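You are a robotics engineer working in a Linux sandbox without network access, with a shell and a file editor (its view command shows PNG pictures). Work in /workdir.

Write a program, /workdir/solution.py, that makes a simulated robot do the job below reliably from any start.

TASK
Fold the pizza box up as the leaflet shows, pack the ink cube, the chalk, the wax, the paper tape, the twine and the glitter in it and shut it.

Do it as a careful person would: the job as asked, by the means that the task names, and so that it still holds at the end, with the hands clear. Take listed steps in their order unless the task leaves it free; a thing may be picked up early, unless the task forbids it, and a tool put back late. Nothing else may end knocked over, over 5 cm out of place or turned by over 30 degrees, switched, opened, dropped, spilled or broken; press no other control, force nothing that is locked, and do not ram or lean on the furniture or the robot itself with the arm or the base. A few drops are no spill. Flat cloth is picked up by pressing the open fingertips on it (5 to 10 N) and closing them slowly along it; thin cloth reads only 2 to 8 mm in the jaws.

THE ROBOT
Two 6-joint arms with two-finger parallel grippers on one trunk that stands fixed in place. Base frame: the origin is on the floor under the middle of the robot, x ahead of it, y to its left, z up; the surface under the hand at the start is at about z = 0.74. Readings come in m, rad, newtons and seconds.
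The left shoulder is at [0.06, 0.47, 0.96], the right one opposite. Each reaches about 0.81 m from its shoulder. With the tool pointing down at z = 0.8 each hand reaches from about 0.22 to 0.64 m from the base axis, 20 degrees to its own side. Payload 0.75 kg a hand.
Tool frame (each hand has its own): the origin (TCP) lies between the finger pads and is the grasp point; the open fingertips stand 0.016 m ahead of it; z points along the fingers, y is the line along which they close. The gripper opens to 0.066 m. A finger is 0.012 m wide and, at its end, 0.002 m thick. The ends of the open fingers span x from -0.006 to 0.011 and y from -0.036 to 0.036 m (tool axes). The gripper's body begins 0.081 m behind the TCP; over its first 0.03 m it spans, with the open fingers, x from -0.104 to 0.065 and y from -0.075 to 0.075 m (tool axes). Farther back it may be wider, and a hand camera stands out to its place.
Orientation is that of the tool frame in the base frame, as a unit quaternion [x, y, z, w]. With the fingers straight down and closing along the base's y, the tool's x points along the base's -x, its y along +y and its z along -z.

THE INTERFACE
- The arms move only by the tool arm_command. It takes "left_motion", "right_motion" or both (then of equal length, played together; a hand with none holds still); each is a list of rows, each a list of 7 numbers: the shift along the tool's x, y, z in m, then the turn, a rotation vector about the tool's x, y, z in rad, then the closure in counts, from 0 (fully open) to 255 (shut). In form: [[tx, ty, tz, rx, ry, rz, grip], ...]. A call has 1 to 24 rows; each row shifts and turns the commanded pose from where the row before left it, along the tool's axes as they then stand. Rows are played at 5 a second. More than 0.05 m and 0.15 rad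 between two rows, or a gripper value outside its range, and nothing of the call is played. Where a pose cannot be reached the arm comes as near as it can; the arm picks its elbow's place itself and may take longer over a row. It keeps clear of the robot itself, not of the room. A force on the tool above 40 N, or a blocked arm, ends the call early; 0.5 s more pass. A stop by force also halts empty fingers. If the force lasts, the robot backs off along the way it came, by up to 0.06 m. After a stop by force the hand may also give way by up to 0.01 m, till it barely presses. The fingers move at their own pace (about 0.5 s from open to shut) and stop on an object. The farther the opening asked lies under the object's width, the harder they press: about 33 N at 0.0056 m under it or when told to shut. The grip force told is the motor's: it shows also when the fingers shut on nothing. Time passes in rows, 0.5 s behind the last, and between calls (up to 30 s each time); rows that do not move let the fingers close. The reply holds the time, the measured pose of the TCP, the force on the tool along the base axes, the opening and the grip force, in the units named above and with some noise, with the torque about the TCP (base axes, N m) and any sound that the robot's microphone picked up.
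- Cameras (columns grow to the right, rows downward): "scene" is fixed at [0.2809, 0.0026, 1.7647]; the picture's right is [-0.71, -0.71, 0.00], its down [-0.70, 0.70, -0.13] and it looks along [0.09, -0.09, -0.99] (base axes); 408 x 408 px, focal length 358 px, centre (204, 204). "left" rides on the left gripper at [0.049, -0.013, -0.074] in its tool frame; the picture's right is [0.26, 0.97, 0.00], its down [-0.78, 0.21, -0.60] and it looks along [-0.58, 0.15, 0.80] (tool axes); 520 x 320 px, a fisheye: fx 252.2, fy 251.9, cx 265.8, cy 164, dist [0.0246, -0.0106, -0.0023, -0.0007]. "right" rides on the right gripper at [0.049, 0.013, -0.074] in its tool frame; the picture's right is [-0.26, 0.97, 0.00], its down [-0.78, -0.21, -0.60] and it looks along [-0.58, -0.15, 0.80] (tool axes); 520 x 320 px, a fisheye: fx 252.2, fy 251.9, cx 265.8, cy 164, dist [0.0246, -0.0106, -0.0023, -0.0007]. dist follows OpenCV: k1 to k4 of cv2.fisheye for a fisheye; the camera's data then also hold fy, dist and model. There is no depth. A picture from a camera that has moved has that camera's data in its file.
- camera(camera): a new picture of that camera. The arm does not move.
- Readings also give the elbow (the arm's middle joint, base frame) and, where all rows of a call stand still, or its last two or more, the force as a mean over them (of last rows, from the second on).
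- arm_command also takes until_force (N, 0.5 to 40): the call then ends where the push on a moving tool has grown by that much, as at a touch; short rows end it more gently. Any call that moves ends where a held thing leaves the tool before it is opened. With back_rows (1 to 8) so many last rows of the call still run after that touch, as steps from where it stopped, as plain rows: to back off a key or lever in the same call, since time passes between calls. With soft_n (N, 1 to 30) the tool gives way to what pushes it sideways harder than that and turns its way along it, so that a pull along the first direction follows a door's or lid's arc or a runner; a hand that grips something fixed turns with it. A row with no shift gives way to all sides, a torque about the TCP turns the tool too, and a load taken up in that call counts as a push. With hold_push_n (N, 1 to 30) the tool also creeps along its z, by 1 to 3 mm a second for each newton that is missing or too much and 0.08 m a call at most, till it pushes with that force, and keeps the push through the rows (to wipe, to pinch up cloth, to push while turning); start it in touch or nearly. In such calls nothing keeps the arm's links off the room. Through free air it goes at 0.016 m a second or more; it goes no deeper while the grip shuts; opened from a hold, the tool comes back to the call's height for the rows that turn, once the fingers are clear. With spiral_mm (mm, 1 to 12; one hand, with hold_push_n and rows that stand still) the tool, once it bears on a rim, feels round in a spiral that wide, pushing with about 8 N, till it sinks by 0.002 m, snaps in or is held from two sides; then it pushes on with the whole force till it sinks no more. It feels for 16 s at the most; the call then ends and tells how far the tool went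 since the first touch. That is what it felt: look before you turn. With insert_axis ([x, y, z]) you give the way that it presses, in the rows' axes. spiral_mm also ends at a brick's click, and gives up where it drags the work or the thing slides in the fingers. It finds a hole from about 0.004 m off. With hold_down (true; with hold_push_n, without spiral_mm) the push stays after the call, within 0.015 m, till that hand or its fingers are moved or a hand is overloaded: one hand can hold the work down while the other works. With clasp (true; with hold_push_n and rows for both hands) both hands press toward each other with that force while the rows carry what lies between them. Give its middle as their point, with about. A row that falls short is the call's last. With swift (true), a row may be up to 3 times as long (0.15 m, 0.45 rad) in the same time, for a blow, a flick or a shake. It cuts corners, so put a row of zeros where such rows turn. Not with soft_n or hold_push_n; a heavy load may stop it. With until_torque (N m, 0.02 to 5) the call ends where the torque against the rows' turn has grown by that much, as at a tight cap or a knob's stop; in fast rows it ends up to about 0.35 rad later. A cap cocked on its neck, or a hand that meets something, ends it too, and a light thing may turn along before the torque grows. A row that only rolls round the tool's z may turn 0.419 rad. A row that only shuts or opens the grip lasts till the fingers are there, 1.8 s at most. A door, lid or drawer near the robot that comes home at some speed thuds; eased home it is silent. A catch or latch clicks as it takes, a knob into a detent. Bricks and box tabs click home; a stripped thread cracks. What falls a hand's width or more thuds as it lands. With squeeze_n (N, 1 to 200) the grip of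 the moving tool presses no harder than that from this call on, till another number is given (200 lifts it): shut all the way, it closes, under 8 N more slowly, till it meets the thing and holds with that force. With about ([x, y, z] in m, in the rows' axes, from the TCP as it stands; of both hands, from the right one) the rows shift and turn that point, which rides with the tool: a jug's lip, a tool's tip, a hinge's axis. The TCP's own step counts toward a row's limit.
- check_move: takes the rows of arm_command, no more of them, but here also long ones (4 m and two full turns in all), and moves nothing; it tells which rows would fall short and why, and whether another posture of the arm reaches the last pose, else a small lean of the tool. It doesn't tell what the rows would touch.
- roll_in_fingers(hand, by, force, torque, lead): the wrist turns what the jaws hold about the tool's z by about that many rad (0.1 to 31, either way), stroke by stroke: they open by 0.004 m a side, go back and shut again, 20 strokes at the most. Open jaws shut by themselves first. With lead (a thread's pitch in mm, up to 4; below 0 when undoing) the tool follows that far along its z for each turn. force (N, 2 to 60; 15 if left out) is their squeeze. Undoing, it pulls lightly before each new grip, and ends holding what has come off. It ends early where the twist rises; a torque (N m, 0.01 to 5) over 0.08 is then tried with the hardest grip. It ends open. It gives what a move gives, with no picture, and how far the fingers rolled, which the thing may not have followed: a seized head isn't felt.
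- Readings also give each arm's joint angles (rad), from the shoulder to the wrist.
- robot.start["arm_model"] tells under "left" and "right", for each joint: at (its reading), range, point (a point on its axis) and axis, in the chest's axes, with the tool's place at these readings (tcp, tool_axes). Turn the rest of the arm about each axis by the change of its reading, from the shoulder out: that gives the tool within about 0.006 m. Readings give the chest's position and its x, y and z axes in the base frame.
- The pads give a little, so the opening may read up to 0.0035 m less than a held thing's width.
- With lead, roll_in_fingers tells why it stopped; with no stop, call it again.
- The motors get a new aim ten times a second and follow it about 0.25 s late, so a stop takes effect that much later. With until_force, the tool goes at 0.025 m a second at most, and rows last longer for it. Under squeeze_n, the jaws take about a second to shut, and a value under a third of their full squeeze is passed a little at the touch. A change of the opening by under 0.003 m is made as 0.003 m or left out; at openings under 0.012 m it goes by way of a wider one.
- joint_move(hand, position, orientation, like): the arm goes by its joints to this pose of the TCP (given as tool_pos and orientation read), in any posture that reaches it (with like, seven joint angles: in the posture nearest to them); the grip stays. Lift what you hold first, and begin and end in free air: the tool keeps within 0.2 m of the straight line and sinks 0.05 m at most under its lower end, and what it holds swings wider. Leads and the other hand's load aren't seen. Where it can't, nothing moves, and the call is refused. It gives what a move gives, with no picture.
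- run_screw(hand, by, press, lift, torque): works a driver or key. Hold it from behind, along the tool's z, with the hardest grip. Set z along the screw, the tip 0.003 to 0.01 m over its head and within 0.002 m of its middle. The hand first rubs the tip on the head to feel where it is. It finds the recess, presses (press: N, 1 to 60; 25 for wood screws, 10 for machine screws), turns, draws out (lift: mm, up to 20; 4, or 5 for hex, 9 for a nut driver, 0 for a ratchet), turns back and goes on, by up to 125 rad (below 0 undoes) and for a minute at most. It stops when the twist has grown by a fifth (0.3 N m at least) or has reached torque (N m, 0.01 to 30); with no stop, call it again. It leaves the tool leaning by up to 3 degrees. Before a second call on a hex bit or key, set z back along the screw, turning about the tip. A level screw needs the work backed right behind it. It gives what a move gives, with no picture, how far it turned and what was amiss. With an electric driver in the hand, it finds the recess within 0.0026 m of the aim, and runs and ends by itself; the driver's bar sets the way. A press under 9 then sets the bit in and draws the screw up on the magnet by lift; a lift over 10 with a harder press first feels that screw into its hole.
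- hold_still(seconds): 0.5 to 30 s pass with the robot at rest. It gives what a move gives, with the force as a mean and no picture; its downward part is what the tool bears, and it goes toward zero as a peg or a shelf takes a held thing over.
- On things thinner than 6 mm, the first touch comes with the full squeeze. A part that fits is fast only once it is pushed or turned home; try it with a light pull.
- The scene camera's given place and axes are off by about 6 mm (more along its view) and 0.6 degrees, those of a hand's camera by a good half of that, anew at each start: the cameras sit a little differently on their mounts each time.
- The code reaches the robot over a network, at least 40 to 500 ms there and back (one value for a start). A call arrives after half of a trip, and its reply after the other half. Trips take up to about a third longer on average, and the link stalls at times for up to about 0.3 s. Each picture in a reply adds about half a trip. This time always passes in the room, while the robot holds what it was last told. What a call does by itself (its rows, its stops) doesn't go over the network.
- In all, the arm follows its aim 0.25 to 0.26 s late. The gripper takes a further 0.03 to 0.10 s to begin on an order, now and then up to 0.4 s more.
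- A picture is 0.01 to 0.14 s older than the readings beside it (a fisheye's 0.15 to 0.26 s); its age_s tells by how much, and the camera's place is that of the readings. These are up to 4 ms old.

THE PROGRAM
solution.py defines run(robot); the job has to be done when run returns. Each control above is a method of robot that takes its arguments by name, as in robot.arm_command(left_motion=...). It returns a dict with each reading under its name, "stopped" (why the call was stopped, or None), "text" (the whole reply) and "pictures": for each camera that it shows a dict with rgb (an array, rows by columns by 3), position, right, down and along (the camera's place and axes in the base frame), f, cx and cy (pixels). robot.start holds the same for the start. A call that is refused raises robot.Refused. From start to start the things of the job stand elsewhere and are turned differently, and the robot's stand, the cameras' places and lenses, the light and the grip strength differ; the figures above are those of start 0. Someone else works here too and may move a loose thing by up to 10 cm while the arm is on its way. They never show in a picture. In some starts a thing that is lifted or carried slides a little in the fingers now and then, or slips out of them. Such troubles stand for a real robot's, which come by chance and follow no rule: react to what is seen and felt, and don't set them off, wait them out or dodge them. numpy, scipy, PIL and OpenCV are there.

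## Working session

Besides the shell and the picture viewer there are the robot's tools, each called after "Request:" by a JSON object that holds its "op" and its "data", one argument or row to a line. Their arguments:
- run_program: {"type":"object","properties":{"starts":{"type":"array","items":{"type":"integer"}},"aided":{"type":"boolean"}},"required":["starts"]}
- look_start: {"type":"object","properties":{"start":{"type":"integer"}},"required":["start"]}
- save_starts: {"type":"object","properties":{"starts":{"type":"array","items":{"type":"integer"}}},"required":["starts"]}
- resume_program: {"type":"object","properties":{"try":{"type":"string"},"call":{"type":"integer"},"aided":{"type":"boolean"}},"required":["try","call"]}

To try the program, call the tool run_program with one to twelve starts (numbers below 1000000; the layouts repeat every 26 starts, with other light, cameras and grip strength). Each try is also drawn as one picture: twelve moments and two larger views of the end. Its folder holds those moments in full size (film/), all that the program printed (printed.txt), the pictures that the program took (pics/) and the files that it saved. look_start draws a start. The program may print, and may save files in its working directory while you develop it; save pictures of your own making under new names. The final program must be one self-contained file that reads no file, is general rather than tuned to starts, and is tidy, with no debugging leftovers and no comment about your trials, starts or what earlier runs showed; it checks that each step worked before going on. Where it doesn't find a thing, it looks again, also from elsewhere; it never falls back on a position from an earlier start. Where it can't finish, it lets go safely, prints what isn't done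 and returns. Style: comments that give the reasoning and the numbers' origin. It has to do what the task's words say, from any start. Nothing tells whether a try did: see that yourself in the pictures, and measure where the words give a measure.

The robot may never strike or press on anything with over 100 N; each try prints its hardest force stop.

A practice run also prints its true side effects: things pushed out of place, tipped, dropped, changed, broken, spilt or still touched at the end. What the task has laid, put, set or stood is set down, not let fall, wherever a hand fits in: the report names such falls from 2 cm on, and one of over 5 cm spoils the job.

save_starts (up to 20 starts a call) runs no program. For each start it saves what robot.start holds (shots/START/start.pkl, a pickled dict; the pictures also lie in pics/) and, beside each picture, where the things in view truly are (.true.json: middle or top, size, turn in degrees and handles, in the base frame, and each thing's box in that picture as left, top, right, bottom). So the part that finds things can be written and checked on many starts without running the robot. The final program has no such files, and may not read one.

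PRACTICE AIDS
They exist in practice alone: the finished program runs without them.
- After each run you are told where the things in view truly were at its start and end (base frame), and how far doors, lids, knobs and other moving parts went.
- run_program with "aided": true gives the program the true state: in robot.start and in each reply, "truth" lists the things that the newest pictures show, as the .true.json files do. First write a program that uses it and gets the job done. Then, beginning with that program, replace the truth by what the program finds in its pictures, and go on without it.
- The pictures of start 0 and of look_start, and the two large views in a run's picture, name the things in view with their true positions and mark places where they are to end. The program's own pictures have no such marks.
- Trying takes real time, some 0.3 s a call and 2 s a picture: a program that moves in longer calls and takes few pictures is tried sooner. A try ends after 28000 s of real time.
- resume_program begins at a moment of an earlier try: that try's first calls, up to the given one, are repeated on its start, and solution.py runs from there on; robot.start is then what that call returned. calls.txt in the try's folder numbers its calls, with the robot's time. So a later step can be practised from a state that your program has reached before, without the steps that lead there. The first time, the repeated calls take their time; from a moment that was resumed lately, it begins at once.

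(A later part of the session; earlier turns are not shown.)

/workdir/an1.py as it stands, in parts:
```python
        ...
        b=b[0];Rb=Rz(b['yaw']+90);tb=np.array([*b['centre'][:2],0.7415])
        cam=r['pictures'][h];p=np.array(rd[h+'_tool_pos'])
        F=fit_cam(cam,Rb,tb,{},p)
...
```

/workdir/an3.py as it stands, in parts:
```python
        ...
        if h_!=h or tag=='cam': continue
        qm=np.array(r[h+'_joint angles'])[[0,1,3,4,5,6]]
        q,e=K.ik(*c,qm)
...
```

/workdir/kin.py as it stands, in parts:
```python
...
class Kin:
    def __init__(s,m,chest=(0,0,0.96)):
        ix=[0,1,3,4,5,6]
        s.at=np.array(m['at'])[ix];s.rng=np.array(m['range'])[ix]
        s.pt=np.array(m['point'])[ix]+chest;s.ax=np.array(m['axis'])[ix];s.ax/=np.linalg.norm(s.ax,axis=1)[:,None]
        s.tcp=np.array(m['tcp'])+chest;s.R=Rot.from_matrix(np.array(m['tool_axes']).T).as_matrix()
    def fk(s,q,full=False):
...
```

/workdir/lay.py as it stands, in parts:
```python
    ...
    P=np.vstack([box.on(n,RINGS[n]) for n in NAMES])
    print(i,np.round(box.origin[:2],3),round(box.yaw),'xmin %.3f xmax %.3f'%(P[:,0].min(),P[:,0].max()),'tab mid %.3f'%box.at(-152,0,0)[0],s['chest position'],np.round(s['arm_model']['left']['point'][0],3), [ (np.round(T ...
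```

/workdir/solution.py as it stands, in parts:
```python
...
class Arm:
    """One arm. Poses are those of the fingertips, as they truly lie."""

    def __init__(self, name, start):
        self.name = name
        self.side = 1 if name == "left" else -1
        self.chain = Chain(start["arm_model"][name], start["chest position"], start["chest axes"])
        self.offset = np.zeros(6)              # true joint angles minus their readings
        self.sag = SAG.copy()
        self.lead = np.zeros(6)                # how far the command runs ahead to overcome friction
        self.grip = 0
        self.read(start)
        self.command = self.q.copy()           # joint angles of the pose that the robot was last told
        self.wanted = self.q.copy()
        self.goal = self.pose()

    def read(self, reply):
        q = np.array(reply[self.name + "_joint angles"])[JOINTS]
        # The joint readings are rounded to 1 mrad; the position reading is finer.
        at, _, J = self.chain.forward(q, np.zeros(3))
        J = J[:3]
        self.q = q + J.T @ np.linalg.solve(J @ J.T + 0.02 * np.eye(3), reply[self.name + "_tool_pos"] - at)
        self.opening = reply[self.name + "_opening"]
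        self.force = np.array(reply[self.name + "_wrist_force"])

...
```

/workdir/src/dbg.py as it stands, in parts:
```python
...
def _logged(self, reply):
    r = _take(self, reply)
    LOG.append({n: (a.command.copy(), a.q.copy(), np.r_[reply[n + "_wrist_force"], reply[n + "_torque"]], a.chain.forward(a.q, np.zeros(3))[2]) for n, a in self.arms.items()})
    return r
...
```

View /workdir/v/m.png

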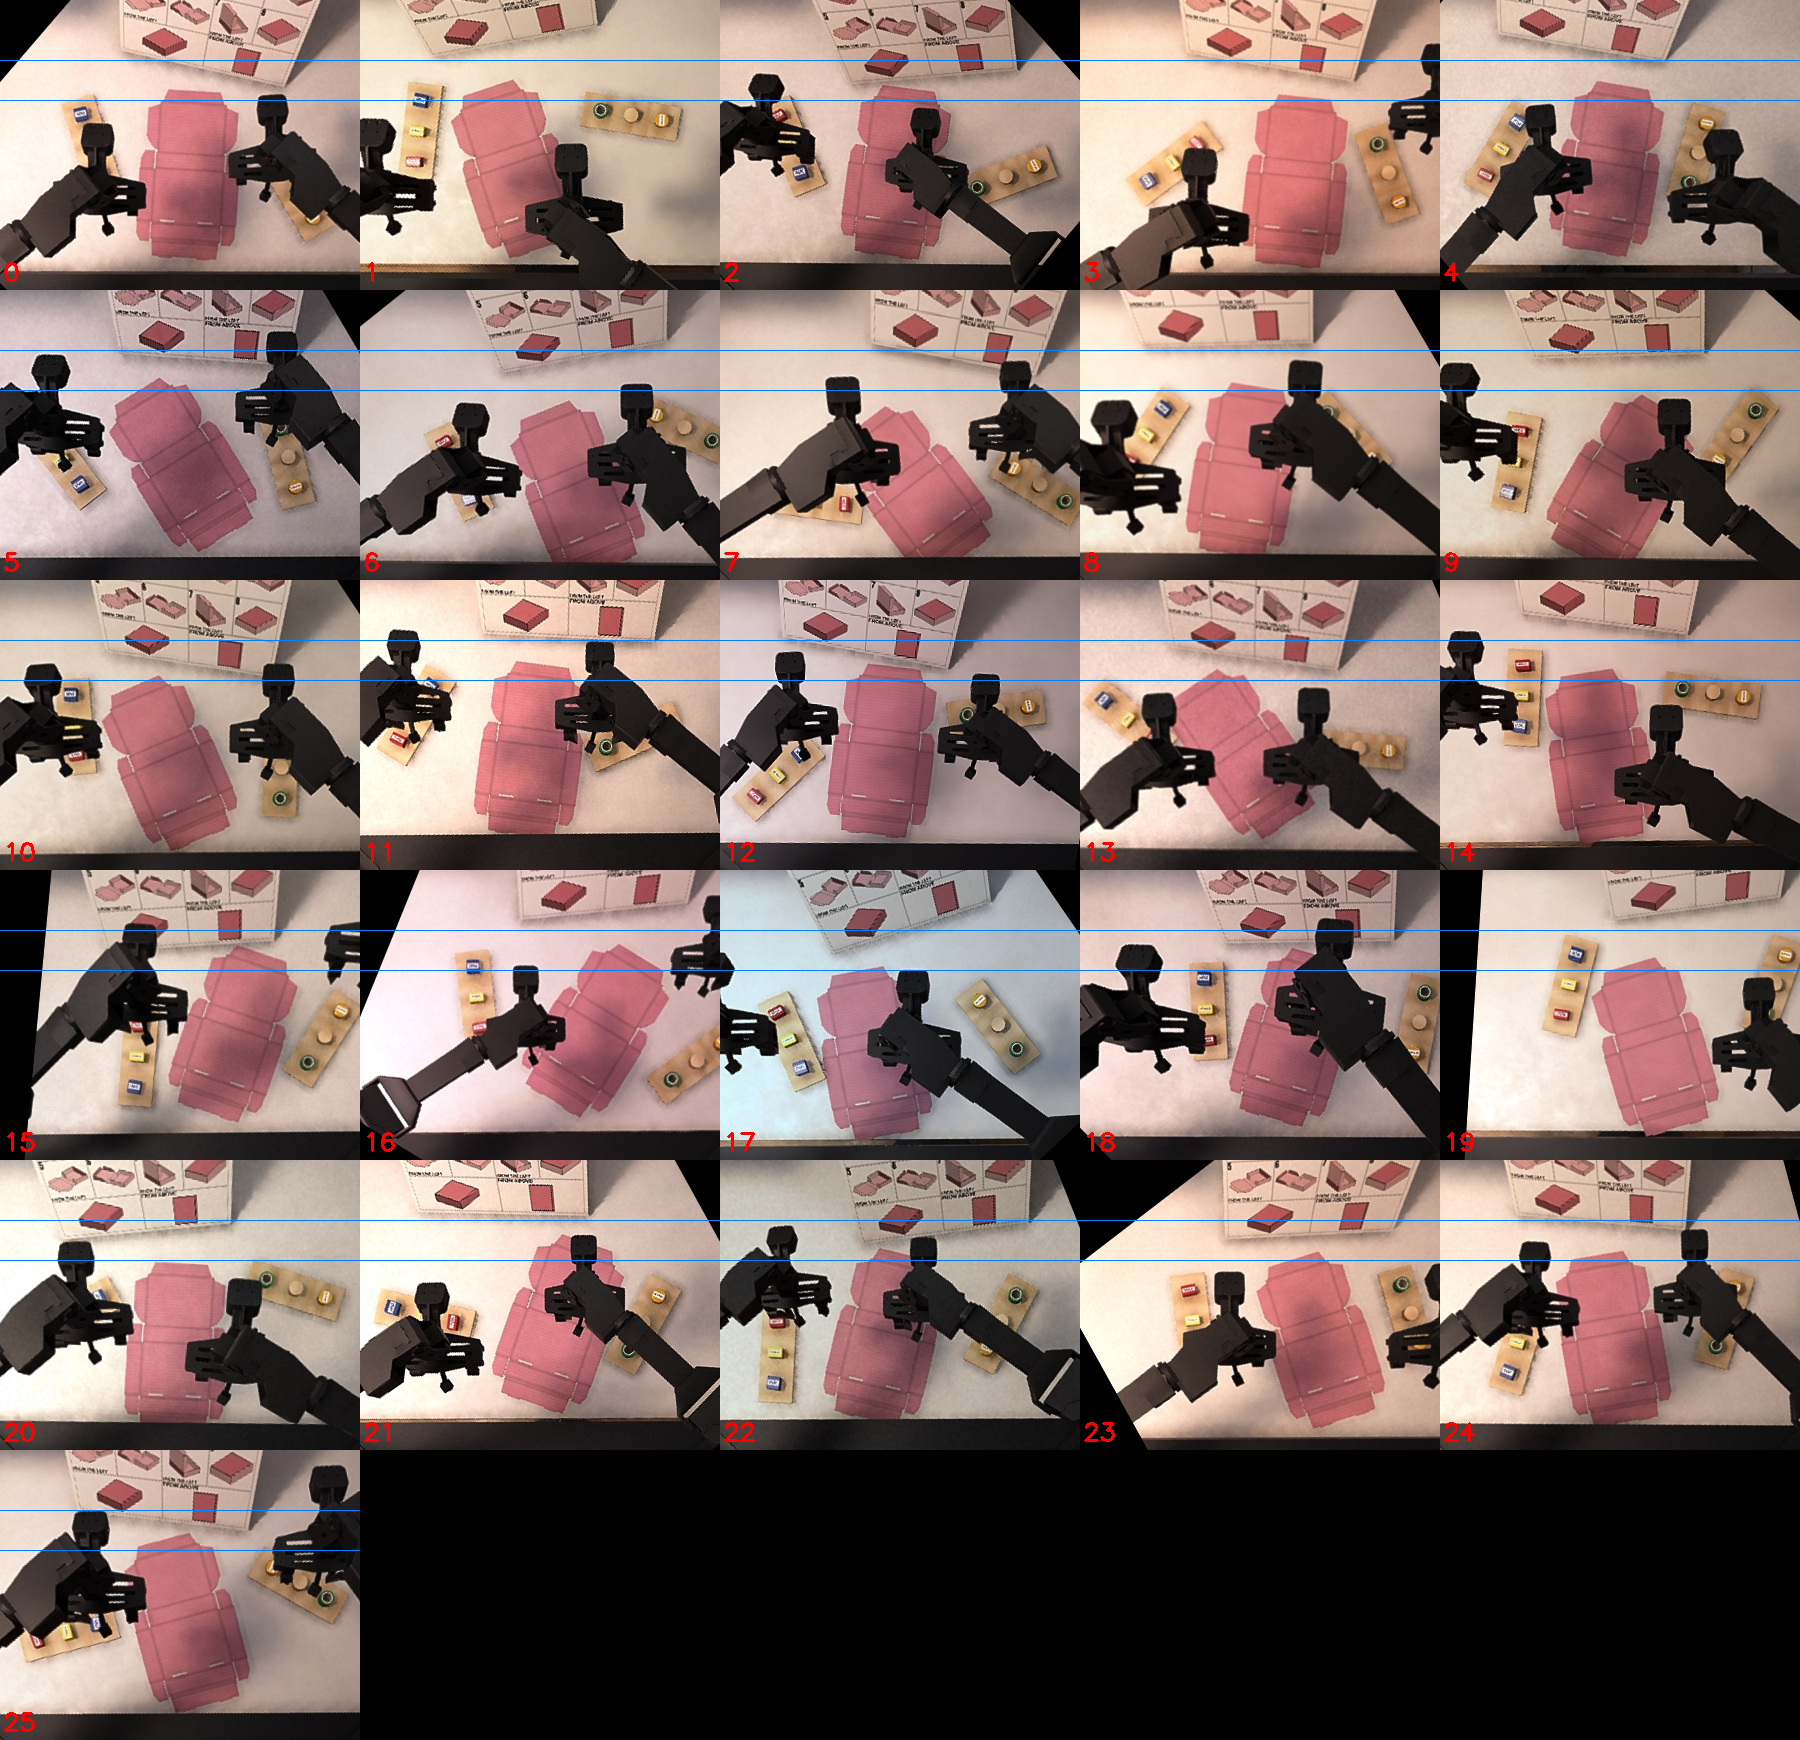

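```bash
cd /workdir && mkdir -p old && cp -r src old/src1 && cat > src/10_geom.py <<'E'
from collections import namedtuple
from itertools import product

import cv2
import numpy as np
from scipy.spatial.transform import Rotation

MM = 0.001
UP = np.array([0.0, 0.0, 1.0])
TABLE_Z = 0.74                       # from the robot's description


class Failed(Exception):
    """A step could not be done."""


# ---------------------------------------------------------------- geometry

def turn(v):
    """Rotation matrix of a rotation vector."""
    angle = np.sqrt(v[0] * v[0] + v[1] * v[1] + v[2] * v[2])
    return turns(np.asarray(v) / angle, angle) if angle > 1e-12 else np.eye(3)


def turns(axis, angles):
    """Rotation matrices about one unit axis."""
    k = np.array([[0, -axis[2], axis[1]], [axis[2], 0, -axis[0]], [-axis[1], axis[0], 0]])
    angles = np.asarray(angles)[..., None, None]
    return np.eye(3) + np.sin(angles) * k + (1 - np.cos(angles)) * (k @ k)


def turn_of(R):
    return Rotation.from_matrix(R).as_rotvec()


def about(axis, degrees):
    return turns(axis, np.radians(degrees))


def unit(v):
    return np.asarray(v, float) / np.linalg.norm(v)


def wrap(angle, period=360.0):
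    return (angle + period / 2) % period - period / 2


def bearing(v):
    """Compass direction of a vector: degrees from the base's x toward its y."""
    return np.degrees(np.arctan2(v[1], v[0]))


def toward(degrees):
    return np.array([np.cos(np.radians(degrees)), np.sin(np.radians(degrees)), 0.0])


def attitude(heading, lean, back):
    """Tool axes for fingers that lean `lean` degrees from straight down, tips toward the compass direction
    `heading`. Stood upright again, the tool's back (-x, the side away from the camera) would face `back`."""
    return about(toward(heading - 90), lean) @ about(UP, back) @ np.diag([-1.0, 1.0, -1.0])


def block(low, high, step):
    """Points on the faces of an axis-aligned block."""
    ticks = [np.linspace(a, b, int(np.ceil((b - a) / step)) + 1) for a, b in zip(low, high)]
    points = np.stack(np.meshgrid(*ticks), -1).reshape(-1, 3)
    return points[((points == low) | (points == high)).any(1)]
E
cat > src/20_arm.py <<'E'


# ---------------------------------------------------------------- arms

TIP = np.array([3.5, 0.0, 16.0]) * MM    # middle of the fingertips' edge in the tool frame
OPEN = 0.066
JOINTS = [0, 1, 3, 4, 5, 6]              # the third of the seven readings is a joint that does not exist
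# The servo stops short of its aim by its friction and hangs below it by its weight (rad; from steps in free air).
FRICTION = np.array([2.5, 15.0, 7.0, 5.0, 4.0, 4.5]) * 1e-3
SAG = np.array([0.0, 19.0, 8.0, 0.0, 0.0, 0.0]) * 1e-3
STIFFNESS = np.array([80.0, 160.0, 120.0, 35.0, 40.0, 20.0])   # N m/rad, from pushes on the table

# Where the middle of the fingertips is to be, the tool's axes, the opening, and the force (N) to push with there.
Aim = namedtuple("Aim", "p R width push", defaults=[None])


class Chain:
    """Kinematics of one arm, from the model that the robot gives: a turret, two links and a ball wrist."""

    def __init__(self, model, chest, chest_axes):
        frame = np.array(chest_axes).T
        self.low, self.high = np.array(model["range"])[JOINTS].T
        self.points = np.array(model["point"])[JOINTS] @ frame.T + chest
        self.axes = np.array([frame @ unit(a) for a in np.array(model["axis"])[JOINTS]])
        self.tcp = frame @ model["tcp"] + chest
        self.tool = frame @ Rotation.from_matrix(np.array(model["tool_axes"]).T).as_matrix()
        self.tcp, self.tool, self.points, self.axes = self.links(-np.array(model["at"])[JOINTS], np.zeros(3))
        self.shoulder, elbow, wrist = self.points[[1, 2, 4]]
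        self.wrist_in_tool = self.tool.T @ (wrist - self.tcp) - TIP
        self.ahead = np.cross(self.axes[0], self.axes[1])
        # The two links as complex numbers in the arm's plane: real part outward, imaginary part downward.
        plane = self.ahead + 1j * self.axes[0]
        self.upper, self.fore = (elbow - self.shoulder) @ plane, (wrist - elbow) @ plane

    def links(self, q, point=TIP):
        """For joint angles (..., 6): a point of the tool, the tool's axes, and each joint's point and axis."""
        R, t, points, axes = np.broadcast_to(np.eye(3), q.shape[:-1] + (3, 3)), 0.0, [], []
        for i in range(6):
            points.append(R @ self.points[i] + t)
            axes.append(R @ self.axes[i])
            R = R @ turns(self.axes[i], q[..., i])
            t = points[i] - R @ self.points[i]
        tool = R @ self.tool
        return R @ self.tcp + t + tool @ point, tool, np.stack(points, -2), np.stack(axes, -2)

    def jacobian(self, q, point=TIP):
        p, _, points, axes = self.links(q, point)
        return np.cross(axes, p - points).T

    def solve(self, p, R):
        """Joint angles, elbow up and wrist bent down, for poses of the fingertips; and the room (m; 1 rad counts as
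        0.1 m) that is left to the arm's reach, its joint limits and the straight wrist."""
        wrist = p + R @ self.wrist_in_tool - self.shoulder
        ahead, aside = wrist @ self.ahead, wrist @ np.cross(self.axes[0], self.ahead)
        target = np.hypot(ahead, aside) + 1j * (wrist @ self.axes[0])
        a, b = abs(self.upper), abs(self.fore)
        bend = np.arccos(np.clip((abs(target) ** 2 - a * a - b * b) / (2 * a * b), -1, 1))
        q1, q3 = np.arctan2(aside, ahead), bend - np.angle(self.fore / self.upper)
        q2 = np.angle(target / (self.upper + self.fore * np.exp(1j * q3)))
        arm = turns(self.axes[0], q1) @ turns(self.axes[1], q2 + q3)
        basis = np.array([np.cross(self.axes[4], self.axes[3]), self.axes[4], self.axes[3]])
        M = basis @ np.swapaxes(arm, -1, -2) @ R @ self.tool.T @ basis.T
        q = np.stack([q1, q2, q3, np.arctan2(M[..., 1, 2], M[..., 0, 2]), np.arccos(np.clip(M[..., 2, 2], -1, 1)),
                      np.arctan2(M[..., 2, 1], -M[..., 2, 0]) * np.sign(self.axes[5] @ self.axes[3])], -1)
        limits = np.minimum(np.minimum(q - self.low, self.high - q).min(-1) - 0.12, q[..., 4] - 0.2)
        return q, np.minimum(a + b - 0.008 - abs(target), 0.1 * limits)


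class Arm:
    """One arm. Poses are those of the fingertips, as they truly lie."""

    def __init__(self, name, start):
        self.name = name
        self.side = 1 if name == "left" else -1
        self.chain = Chain(start["arm_model"][name], start["chest position"], start["chest axes"])
        self.offset = np.zeros(6)              # true joint angles minus their readings
        self.sag = SAG.copy()
        self.lead = np.zeros(6)                # how far the command runs ahead to overcome friction
        self.read(start)
        self.wanted = self.q.copy()            # the readings that the last aim asks for
        self.command = None                    # joint angles of the pose that the robot was last told, if known
        self.width = OPEN

    def read(self, reply):
        q = np.array(reply[self.name + "_joint angles"])[JOINTS]
        # The joint readings are rounded to 1 mrad; the position reading is finer.
        at, J = self.chain.links(q, np.zeros(3))[0], self.chain.jacobian(q, np.zeros(3))
        self.q = q + J.T @ np.linalg.solve(J @ J.T + 0.02 * np.eye(3), reply[self.name + "_tool_pos"] - at)
        self.opening = reply[self.name + "_opening"]
        self.force = np.array(reply[self.name + "_wrist_force"])

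    @property
    def now(self):
        return Aim(*self.chain.links(self.q + self.offset)[:2], self.opening)

    @property
    def goal(self):
        return Aim(*self.chain.links(self.wanted + self.offset)[:2], self.width)

    def solve(self, aims):
        """Joint angles for a list of aims and the least room that they leave."""
        q, room = self.chain.solve(np.array([a.p for a in aims]), np.array([a.R for a in aims]))
        flips = len(q) > 1 and np.abs(np.diff(q, axis=0)).max() > 3.0       # a joint would pass its stop
        return q, -1.0 if flips else room.min()

    def commands(self, aims):
        """Joint commands and openings that make the soft joints follow the aims and push as they ask."""
        postures, room = self.solve(aims)
        if room < -0.007:
            raise Failed(f"the {self.name} hand cannot reach {np.round(aims[-1].p, 3)}")
        there, out = (self.q if aims[0].push is None else self.wanted), []
        for q, aim in zip(postures, aims):
            self.wanted, self.width = q - self.offset, aim.width
            moves = np.abs(self.wanted - there) > 0.001
            self.lead = np.where(moves, FRICTION * np.sign(self.wanted - there), self.lead)
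            there = np.where(moves, self.wanted, there)
            load = 0.0 if aim.push is None else self.chain.jacobian(q).T @ aim.push / STIFFNESS
            out.append((self.wanted - self.sag + self.lead + load, aim.width))
        return out

    def step(self, command):
        """The shift and turn, in the tool's axes, from the last command to this one."""
        p, R, _, _ = self.chain.links(np.array([self.command, command]), np.zeros(3))
        return R[0].T @ (p[1] - p[0]), turn_of(R[0].T @ R[1])

    def row(self, command, width):
        shift, rotation = self.step(command)
        self.command = command
        return [*map(float, shift), *map(float, rotation), int(round(255 * np.clip(1 - width / OPEN, 0, 1)))]
E
cat > src/25_hull.py <<'E'


# ---------------------------------------------------------------- room

# The gripper's outline (mm; h is the height behind the fingertips), felt out with check_move at the base plate.
FINGER_H = np.array([0.0, 16, 36, 56, 66, 90]) * MM
FINGER_THICK = np.array([2.0, 8.5, 16.5, 24, 25.5, 28.5]) * MM
FINGER_FRONT = np.array([5.2, 8.5, 11.5, 17.5, 24.5, 28.5]) * MM
FINGER_BACK = np.array([5.2, 10.5, 18, 25.5, 29, 30]) * MM
# Rail, motor and wrist, hand camera, and the block on the tool's back: lowest and highest corner (x, y, h).
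BODY = np.array([[(-32, -75, 92), (32, 75, 130)], [(-36, -36, 100), (36, 36, 250)],
                 [(25, -28, 88), (62, 28, 135)], [(-119, -26, 110), (-30, 26, 175)]]) * MM
BODY_POINTS = np.vstack([block(low, high, 0.035) for low, high in BODY])
FOREARM = 0.04
# The base plate overhangs the table; the robot refuses to come nearer to it than this.
PLATE_X, PLATE_Z = 0.176, 0.837
PLATE_EDGE = np.array([(PLATE_X, y, PLATE_Z) for y in np.arange(-0.5, 0.5, 0.008)])
FLIP = np.array([1, 1, -1])


def finger_points(width):
    h = np.linspace(0, FINGER_H[-1], 10)
    xs = (np.interp(h, FINGER_H, FINGER_FRONT), -np.interp(h, FINGER_H, FINGER_BACK))
    ys = (width / 2 + 0 * h, width / 2 + np.interp(h, FINGER_H, FINGER_THICK))
    return np.vstack([np.c_[x, side * y, h] for x, y, side in product(xs, ys, (1, -1))])


def hand_points(aim):
    return aim.p + (np.vstack([finger_points(aim.width), BODY_POINTS]) * FLIP) @ aim.R.T


def arm_points(arm, aims):
    """Points on the hand and the forearm at these aims."""
    joints = arm.chain.links(arm.solve(aims)[0])[2]
    ring = np.vstack([np.eye(3), -np.eye(3)]) * FOREARM
    forearm = [j[4] + (j[2] - j[4]) * s + ring for j in joints for s in np.linspace(0, 0.6, 6)]
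    return np.vstack([hand_points(aim) for aim in aims] + forearm)


def hand_gap(aim, points):
    """About how far the nearest of the points stays from the hand; below 0 inside it."""
    local = (points - aim.p) @ aim.R * FLIP
    local = local[(np.abs(local - [-0.03, 0, 0.125]) < [0.13, 0.115, 0.165]).all(1)]
    if not len(local):
        return 0.04
    x, y, h = local[:, 0], np.abs(local[:, 1]) - aim.width / 2, local[:, 2]
    finger = np.max([x - np.interp(h, FINGER_H, FINGER_FRONT), -x - np.interp(h, FINGER_H, FINGER_BACK),
                     -y, y - np.interp(h, FINGER_H, FINGER_THICK), -h, h - FINGER_H[-1]], 0)
    body = np.maximum(BODY[:, 0, None] - local, local - BODY[:, 1, None]).max(-1)
    return min(finger.min(), body.min(), 0.04)


def clearance(arm, aims, points, far=0.655):
    """The least room (m) that an arm has along the aims: to its limits, the points, the table, the base plate and
    the leaflet, which leans back from about x = far."""
    postures, room = arm.solve(aims)
    if room < 0:
        return room - 0.05
    room = 3 * room                             # a centimetre of reach to spare is plenty
    points = np.vstack([points, PLATE_EDGE])
    for aim, joints in zip(aims, arm.chain.links(postures)[2]):
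        own = hand_points(aim)
        x, z = own[:, 0], own[:, 2] - TABLE_Z
        bulk = (own - aim.p) @ aim.R[:, 2] < -0.025
        forearm, high = joints[2] - joints[4], points[points[:, 2] > TABLE_Z + 0.06] - joints[4]
        along = np.clip(high @ forearm / (forearm @ forearm), 0, 1)
        room = min(room, hand_gap(aim, points), np.maximum(x - PLATE_X, own[:, 2] - PLATE_Z).min(),
                   (far + 0.25 * z - x).min(), 3 * z[bulk].min(),
                   np.linalg.norm(high - np.outer(along, forearm), axis=1).min() - FOREARM)
    return room
E
python3 - <<'E'
import pickle,time
exec(open('/workdir/src/10_geom.py').read()+open('/workdir/src/20_arm.py').read()+open('/workdir/src/25_hull.py').read())
np.set_printoptions(precision=4,suppress=True)
for st in (0,5,17):
  s=pickle.load(open(f'/workdir/shots/{st}/start.pkl','rb'))
  for n in ('left','right'):
    a=Arm(n,s); c=a.chain
    rng=np.random.default_rng(0)
    Q=rng.uniform([0,0,0.5,-2,0.3,-3],[1.5,1,2,2,1.5,3],(200,6))
    p,R,_,_=c.links(Q); q,room=c.solve(p,R); p2,R2,_,_=c.links(q)
    print(n,np.abs(q-Q).max(0),np.abs(p2-p).max(),np.abs(R2-R).max(),c.links(a.q,np.zeros(3))[0]-s[n+'_tool_pos'],c.upper,c.fore,c.wrist_in_tool)
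E
```

```text
left [0.0003 0.0007 0.0013 0.0013 0.0004 0.0012] 0.00014012340195423967 0.0003402648312912579 [ 0. -0. -0.] (0.05952867106857281-0.29998157826058147j) (-2.1843510637724315e-05-0.30000643151718265j) [-0.0036  0.0001 -0.2157]
right [3.142  4.0438 0.0011 4.6327 1.7871 6.0153] 0.00019206206547926763 0.00027615352148363526 [-0.     -0.      0.0001] (-0.05956138929223851+0.30003531588446153j) (-6.595529826889136e-05+0.29996282286777953j) [-0.0035 -0.0001 -0.2157]
left [0.0001 0.0005 0.0011 0.0007 0.0004 0.0007] 8.354345660199769e-05 0.00027647383315547447 [-0.  0.  0.] (0.05955126577614884-0.3000143108326463j) (6.035725100037787e-05-0.29998127624616266j) [-0.0035  0.     -0.2157]
right [3.1421 4.0441 0.0026 4.6324 1.7868 6.0152] 0.00022581995511150588 0.00017284095256758086 [ 0.     -0.     -0.0001] (-0.05956731556736209+0.2999820575065142j) (6.160111890594473e-06+0.299956179713623j) [-0.0035  0.0001 -0.2157]
left [0.0003 0.0008 0.0015 0.001  0.0005 0.0011] 9.818616897958043e-05 0.00011428973905376139 [ 0. -0. -0.] (0.05958828048907064-0.2999546278732612j) (-7.585152290686205e-05-0.2999924807339578j) [-0.0036  0.     -0.2158]
right [3.1419 4.0438 0.0015 4.6329 1.7869 6.0154] 0.00019241700424764419 0.0005651325164895415 [ 0.     -0.0001  0.    ] (-0.05950602085772914+0.3000264630406755j) (-8.478283773935024e-06+0.30005130375143607j) [-0.0036 -0.     -0.2157]
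```

```bash
cd /workdir && ls -la . src ex old/src1 && cat src/10_geom.py src/20_arm.py src/25_hull.py
```

```text
.:
total 48532
drwxr-xr-x 11 agent agent     4096 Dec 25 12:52 .
drwxr-xr-x 22 root  root      4096 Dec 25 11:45 ..
drwxr-xr-x  2 agent agent     4096 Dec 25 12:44 __pycache__
-rw-r--r--  1 agent agent     1075 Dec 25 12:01 an1.py
-rw-r--r--  1 agent agent     1942 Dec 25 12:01 an2.py
-rw-r--r--  1 agent agent     1357 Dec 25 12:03 an3.py
-rw-r--r--  1 agent agent     2271 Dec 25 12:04 an4.py
-rw-r--r--  1 agent agent      675 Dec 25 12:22 an5.py
-rw-r--r--  1 agent agent      709 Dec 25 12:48 an6.py
-rw-r--r--  1 agent agent     6049 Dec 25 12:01 boxm.py
-rw-r--r--  1 agent agent      429 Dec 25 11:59 cam0.py
drwxr-xr-x  2 agent agent     4096 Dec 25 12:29 ex
-rw-r--r--  1 agent agent 49554862 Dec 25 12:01 fits.pkl
-rw-r--r--  1 agent agent     2427 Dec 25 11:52 kin.py
-rw-r--r--  1 agent agent     1023 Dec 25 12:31 lay.py
-rw-r--r--  1 agent agent      416 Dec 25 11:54 lib0.py
-rwxr-xr-x  1 agent agent      153 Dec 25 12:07 mk.sh
-rw-r--r--  1 agent agent      712 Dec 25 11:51 mont.py
drwxr-xr-x  3 agent agent     4096 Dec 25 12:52 old
drwxr-xr-x  2 agent agent     4096 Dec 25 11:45 pics
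drwxr-xr-x 22 agent agent     4096 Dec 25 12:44 runs
drwxr-xr-x 28 agent agent     4096 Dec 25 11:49 shots
-rw-r--r--  1 agent agent    33971 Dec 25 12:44 solution.py
drwxr-xr-x  2 agent agent     4096 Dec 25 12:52 src
drwxr-xr-x  3 agent agent     4096 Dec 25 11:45 start0
drwxr-xr-x  2 agent agent     4096 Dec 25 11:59 v

ex:
total 28
drwxr-xr-x  2 agent agent 4096 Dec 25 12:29 .
drwxr-xr-x 11 agent agent 4096 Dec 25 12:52 ..
-rw-r--r--  1 agent agent  989 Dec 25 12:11 c0.py
-rw-r--r--  1 agent agent 2019 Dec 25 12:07 e1.py
-rw-r--r--  1 agent agent 1495 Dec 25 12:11 e2.py
-rw-r--r--  1 agent agent 1839 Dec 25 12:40 e3.py
-rw-r--r--  1 agent agent 1285 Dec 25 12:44 e4.py

old/src1:
total 52
drwxr-xr-x 2 agent agent  4096 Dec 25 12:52 .
drwxr-xr-x 3 agent agent  4096 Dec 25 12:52 ..
-rw-r--r-- 1 agent agent  1364 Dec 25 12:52 10_geom.py
-rw-r--r-- 1 agent agent  7231 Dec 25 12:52 20_arm.py
-rw-r--r-- 1 agent agent  4518 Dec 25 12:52 30_box.py
-rw-r--r-- 1 agent agent 13168 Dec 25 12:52 40_vision.py
-rw-r--r-- 1 agent agent  3190 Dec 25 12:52 50_hands.py
-rw-r--r-- 1 agent agent  3215 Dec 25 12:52 dbg.py

src:
total 56
drwxr-xr-x  2 agent agent  4096 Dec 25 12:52 .
drwxr-xr-x 11 agent agent  4096 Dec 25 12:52 ..
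-rw-r--r--  1 agent agent  2081 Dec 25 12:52 10_geom.py
-rw-r--r--  1 agent agent  7215 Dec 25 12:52 20_arm.py
-rw-r--r--  1 agent agent  3589 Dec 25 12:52 25_hull.py
-rw-r--r--  1 agent agent  4518 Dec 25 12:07 30_box.py
-rw-r--r--  1 agent agent 13168 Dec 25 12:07 40_vision.py
-rw-r--r--  1 agent agent  3190 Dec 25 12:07 50_hands.py
-rw-r--r--  1 agent agent  3215 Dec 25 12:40 dbg.py
from collections import namedtuple
from itertools import product

import cv2
import numpy as np
from scipy.spatial.transform import Rotation

MM = 0.001
UP = np.array([0.0, 0.0, 1.0])
TABLE_Z = 0.74                       # from the robot's description


class Failed(Exception):
    """A step could not be done."""


# ---------------------------------------------------------------- geometry

def turn(v):
    """Rotation matrix of a rotation vector."""
    angle = np.sqrt(v[0] * v[0] + v[1] * v[1] + v[2] * v[2])
    return turns(np.asarray(v) / angle, angle) if angle > 1e-12 else np.eye(3)


def turns(axis, angles):
    """Rotation matrices about one unit axis."""
    k = np.array([[0, -axis[2], axis[1]], [axis[2], 0, -axis[0]], [-axis[1], axis[0], 0]])
    angles = np.asarray(angles)[..., None, None]
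    return np.eye(3) + np.sin(angles) * k + (1 - np.cos(angles)) * (k @ k)


def turn_of(R):
    return Rotation.from_matrix(R).as_rotvec()


def about(axis, degrees):
    return turns(axis, np.radians(degrees))


def unit(v):
    return np.asarray(v, float) / np.linalg.norm(v)


def wrap(angle, period=360.0):
    return (angle + period / 2) % period - period / 2


def bearing(v):
    """Compass direction of a vector: degrees from the base's x toward its y."""
    return np.degrees(np.arctan2(v[1], v[0]))


def toward(degrees):
    return np.array([np.cos(np.radians(degrees)), np.sin(np.radians(degrees)), 0.0])


def attitude(heading, lean, back):
    """Tool axes for fingers that lean `lean` degrees from straight down, tips toward the compass direction
    `heading`. Stood upright again, the tool's back (-x, the side away from the camera) would face `back`."""
    return about(toward(heading - 90), lean) @ about(UP, back) @ np.diag([-1.0, 1.0, -1.0])


def block(low, high, step):
    """Points on the faces of an axis-aligned block."""
    ticks = [np.linspace(a, b, int(np.ceil((b - a) / step)) + 1) for a, b in zip(low, high)]
    points = np.stack(np.meshgrid(*ticks), -1).reshape(-1, 3)
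    return points[((points == low) | (points == high)).any(1)]


# ---------------------------------------------------------------- arms

TIP = np.array([3.5, 0.0, 16.0]) * MM    # middle of the fingertips' edge in the tool frame
OPEN = 0.066
JOINTS = [0, 1, 3, 4, 5, 6]              # the third of the seven readings is a joint that does not exist
# The servo stops short of its aim by its friction and hangs below it by its weight (rad; from steps in free air).
FRICTION = np.array([2.5, 15.0, 7.0, 5.0, 4.0, 4.5]) * 1e-3
SAG = np.array([0.0, 19.0, 8.0, 0.0, 0.0, 0.0]) * 1e-3
STIFFNESS = np.array([80.0, 160.0, 120.0, 35.0, 40.0, 20.0])   # N m/rad, from pushes on the table

# Where the middle of the fingertips is to be, the tool's axes, the opening, and the force (N) to push with there.
Aim = namedtuple("Aim", "p R width push", defaults=[None])


class Chain:
    """Kinematics of one arm, from the model that the robot gives: a turret, two links and a ball wrist."""

    def __init__(self, model, chest, chest_axes):
        frame = np.array(chest_axes).T
        self.low, self.high = np.array(model["range"])[JOINTS].T
        self.points = np.array(model["point"])[JOINTS] @ frame.T + chest
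        self.axes = np.array([frame @ unit(a) for a in np.array(model["axis"])[JOINTS]])
        self.tcp = frame @ model["tcp"] + chest
        self.tool = frame @ Rotation.from_matrix(np.array(model["tool_axes"]).T).as_matrix()
        self.tcp, self.tool, self.points, self.axes = self.links(-np.array(model["at"])[JOINTS], np.zeros(3))
        self.shoulder, elbow, wrist = self.points[[1, 2, 4]]
        self.wrist_in_tool = self.tool.T @ (wrist - self.tcp) - TIP
        self.ahead = np.cross(self.axes[0], self.axes[1])
        # The two links as complex numbers in the arm's plane: real part outward, imaginary part downward.
        plane = self.ahead + 1j * self.axes[0]
        self.upper, self.fore = (elbow - self.shoulder) @ plane, (wrist - elbow) @ plane

    def links(self, q, point=TIP):
        """For joint angles (..., 6): a point of the tool, the tool's axes, and each joint's point and axis."""
        R, t, points, axes = np.broadcast_to(np.eye(3), q.shape[:-1] + (3, 3)), 0.0, [], []
        for i in range(6):
            points.append(R @ self.points[i] + t)
            axes.append(R @ self.axes[i])
            R = R @ turns(self.axes[i], q[..., i])
            t = points[i] - R @ self.points[i]
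        tool = R @ self.tool
        return R @ self.tcp + t + tool @ point, tool, np.stack(points, -2), np.stack(axes, -2)

    def jacobian(self, q, point=TIP):
        p, _, points, axes = self.links(q, point)
        return np.cross(axes, p - points).T

    def solve(self, p, R):
        """Joint angles, elbow up and wrist bent down, for poses of the fingertips; and the room (m; 1 rad counts as
        0.1 m) that is left to the arm's reach, its joint limits and the straight wrist."""
        wrist = p + R @ self.wrist_in_tool - self.shoulder
        ahead, aside = wrist @ self.ahead, wrist @ np.cross(self.axes[0], self.ahead)
        target = np.hypot(ahead, aside) + 1j * (wrist @ self.axes[0])
        a, b = abs(self.upper), abs(self.fore)
        bend = np.arccos(np.clip((abs(target) ** 2 - a * a - b * b) / (2 * a * b), -1, 1))
        q1, q3 = np.arctan2(aside, ahead), bend - np.angle(self.fore / self.upper)
        q2 = np.angle(target / (self.upper + self.fore * np.exp(1j * q3)))
        arm = turns(self.axes[0], q1) @ turns(self.axes[1], q2 + q3)
        basis = np.array([np.cross(self.axes[4], self.axes[3]), self.axes[4], self.axes[3]])
        M = basis @ np.swapaxes(arm, -1, -2) @ R @ self.tool.T @ basis.T
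        q = np.stack([q1, q2, q3, np.arctan2(M[..., 1, 2], M[..., 0, 2]), np.arccos(np.clip(M[..., 2, 2], -1, 1)),
                      np.arctan2(M[..., 2, 1], -M[..., 2, 0]) * np.sign(self.axes[5] @ self.axes[3])], -1)
        limits = np.minimum(np.minimum(q - self.low, self.high - q).min(-1) - 0.12, q[..., 4] - 0.2)
        return q, np.minimum(a + b - 0.008 - abs(target), 0.1 * limits)


class Arm:
    """One arm. Poses are those of the fingertips, as they truly lie."""

    def __init__(self, name, start):
        self.name = name
        self.side = 1 if name == "left" else -1
        self.chain = Chain(start["arm_model"][name], start["chest position"], start["chest axes"])
        self.offset = np.zeros(6)              # true joint angles minus their readings
        self.sag = SAG.copy()
        self.lead = np.zeros(6)                # how far the command runs ahead to overcome friction
        self.read(start)
        self.wanted = self.q.copy()            # the readings that the last aim asks for
        self.command = None                    # joint angles of the pose that the robot was last told, if known
        self.width = OPEN

    def read(self, reply):
        q = np.array(reply[self.name + "_joint angles"])[JOINTS]
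        # The joint readings are rounded to 1 mrad; the position reading is finer.
        at, J = self.chain.links(q, np.zeros(3))[0], self.chain.jacobian(q, np.zeros(3))
        self.q = q + J.T @ np.linalg.solve(J @ J.T + 0.02 * np.eye(3), reply[self.name + "_tool_pos"] - at)
        self.opening = reply[self.name + "_opening"]
        self.force = np.array(reply[self.name + "_wrist_force"])

    @property
    def now(self):
        return Aim(*self.chain.links(self.q + self.offset)[:2], self.opening)

    @property
    def goal(self):
        return Aim(*self.chain.links(self.wanted + self.offset)[:2], self.width)

    def solve(self, aims):
        """Joint angles for a list of aims and the least room that they leave."""
        q, room = self.chain.solve(np.array([a.p for a in aims]), np.array([a.R for a in aims]))
        flips = len(q) > 1 and np.abs(np.diff(q, axis=0)).max() > 3.0       # a joint would pass its stop
        return q, -1.0 if flips else room.min()

    def commands(self, aims):
        """Joint commands and openings that make the soft joints follow the aims and push as they ask."""
        postures, room = self.solve(aims)
        if room < -0.007:
            raise Failed(f"the {self.name} hand cannot reach {np.round(aims[-1].p, 3)}")
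        there, out = (self.q if aims[0].push is None else self.wanted), []
        for q, aim in zip(postures, aims):
            self.wanted, self.width = q - self.offset, aim.width
            moves = np.abs(self.wanted - there) > 0.001
            self.lead = np.where(moves, FRICTION * np.sign(self.wanted - there), self.lead)
            there = np.where(moves, self.wanted, there)
            load = 0.0 if aim.push is None else self.chain.jacobian(q).T @ aim.push / STIFFNESS
            out.append((self.wanted - self.sag + self.lead + load, aim.width))
        return out

    def step(self, command):
        """The shift and turn, in the tool's axes, from the last command to this one."""
        p, R, _, _ = self.chain.links(np.array([self.command, command]), np.zeros(3))
        return R[0].T @ (p[1] - p[0]), turn_of(R[0].T @ R[1])

    def row(self, command, width):
        shift, rotation = self.step(command)
        self.command = command
        return [*map(float, shift), *map(float, rotation), int(round(255 * np.clip(1 - width / OPEN, 0, 1)))]


# ---------------------------------------------------------------- room

# The gripper's outline (mm; h is the height behind the fingertips), felt out with check_move at the base plate.
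FINGER_H = np.array([0.0, 16, 36, 56, 66, 90]) * MM
FINGER_THICK = np.array([2.0, 8.5, 16.5, 24, 25.5, 28.5]) * MM
FINGER_FRONT = np.array([5.2, 8.5, 11.5, 17.5, 24.5, 28.5]) * MM
FINGER_BACK = np.array([5.2, 10.5, 18, 25.5, 29, 30]) * MM
# Rail, motor and wrist, hand camera, and the block on the tool's back: lowest and highest corner (x, y, h).
BODY = np.array([[(-32, -75, 92), (32, 75, 130)], [(-36, -36, 100), (36, 36, 250)],
                 [(25, -28, 88), (62, 28, 135)], [(-119, -26, 110), (-30, 26, 175)]]) * MM
BODY_POINTS = np.vstack([block(low, high, 0.035) for low, high in BODY])
FOREARM = 0.04
# The base plate overhangs the table; the robot refuses to come nearer to it than this.
PLATE_X, PLATE_Z = 0.176, 0.837
PLATE_EDGE = np.array([(PLATE_X, y, PLATE_Z) for y in np.arange(-0.5, 0.5, 0.008)])
FLIP = np.array([1, 1, -1])


def finger_points(width):
    h = np.linspace(0, FINGER_H[-1], 10)
    xs = (np.interp(h, FINGER_H, FINGER_FRONT), -np.interp(h, FINGER_H, FINGER_BACK))
    ys = (width / 2 + 0 * h, width / 2 + np.interp(h, FINGER_H, FINGER_THICK))
    return np.vstack([np.c_[x, side * y, h] for x, y, side in product(xs, ys, (1, -1))])


def hand_points(aim):
    return aim.p + (np.vstack([finger_points(aim.width), BODY_POINTS]) * FLIP) @ aim.R.T


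def arm_points(arm, aims):
    """Points on the hand and the forearm at these aims."""
    joints = arm.chain.links(arm.solve(aims)[0])[2]
    ring = np.vstack([np.eye(3), -np.eye(3)]) * FOREARM
    forearm = [j[4] + (j[2] - j[4]) * s + ring for j in joints for s in np.linspace(0, 0.6, 6)]
    return np.vstack([hand_points(aim) for aim in aims] + forearm)


def hand_gap(aim, points):
    """About how far the nearest of the points stays from the hand; below 0 inside it."""
    local = (points - aim.p) @ aim.R * FLIP
    local = local[(np.abs(local - [-0.03, 0, 0.125]) < [0.13, 0.115, 0.165]).all(1)]
    if not len(local):
        return 0.04
    x, y, h = local[:, 0], np.abs(local[:, 1]) - aim.width / 2, local[:, 2]
    finger = np.max([x - np.interp(h, FINGER_H, FINGER_FRONT), -x - np.interp(h, FINGER_H, FINGER_BACK),
                     -y, y - np.interp(h, FINGER_H, FINGER_THICK), -h, h - FINGER_H[-1]], 0)
    body = np.maximum(BODY[:, 0, None] - local, local - BODY[:, 1, None]).max(-1)
    return min(finger.min(), body.min(), 0.04)


def clearance(arm, aims, points, far=0.655):
    """The least room (m) that an arm has along the aims: to its limits, the points, the table, the base plate and
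    the leaflet, which leans back from about x = far."""
    postures, room = arm.solve(aims)
    if room < 0:
        return room - 0.05
    room = 3 * room                             # a centimetre of reach to spare is plenty
    points = np.vstack([points, PLATE_EDGE])
    for aim, joints in zip(aims, arm.chain.links(postures)[2]):
        own = hand_points(aim)
        x, z = own[:, 0], own[:, 2] - TABLE_Z
        bulk = (own - aim.p) @ aim.R[:, 2] < -0.025
        forearm, high = joints[2] - joints[4], points[points[:, 2] > TABLE_Z + 0.06] - joints[4]
        along = np.clip(high @ forearm / (forearm @ forearm), 0, 1)
        room = min(room, hand_gap(aim, points), np.maximum(x - PLATE_X, own[:, 2] - PLATE_Z).min(),
                   (far + 0.25 * z - x).min(), 3 * z[bulk].min(),
                   np.linalg.norm(high - np.outer(along, forearm), axis=1).min() - FOREARM)
    return room
```

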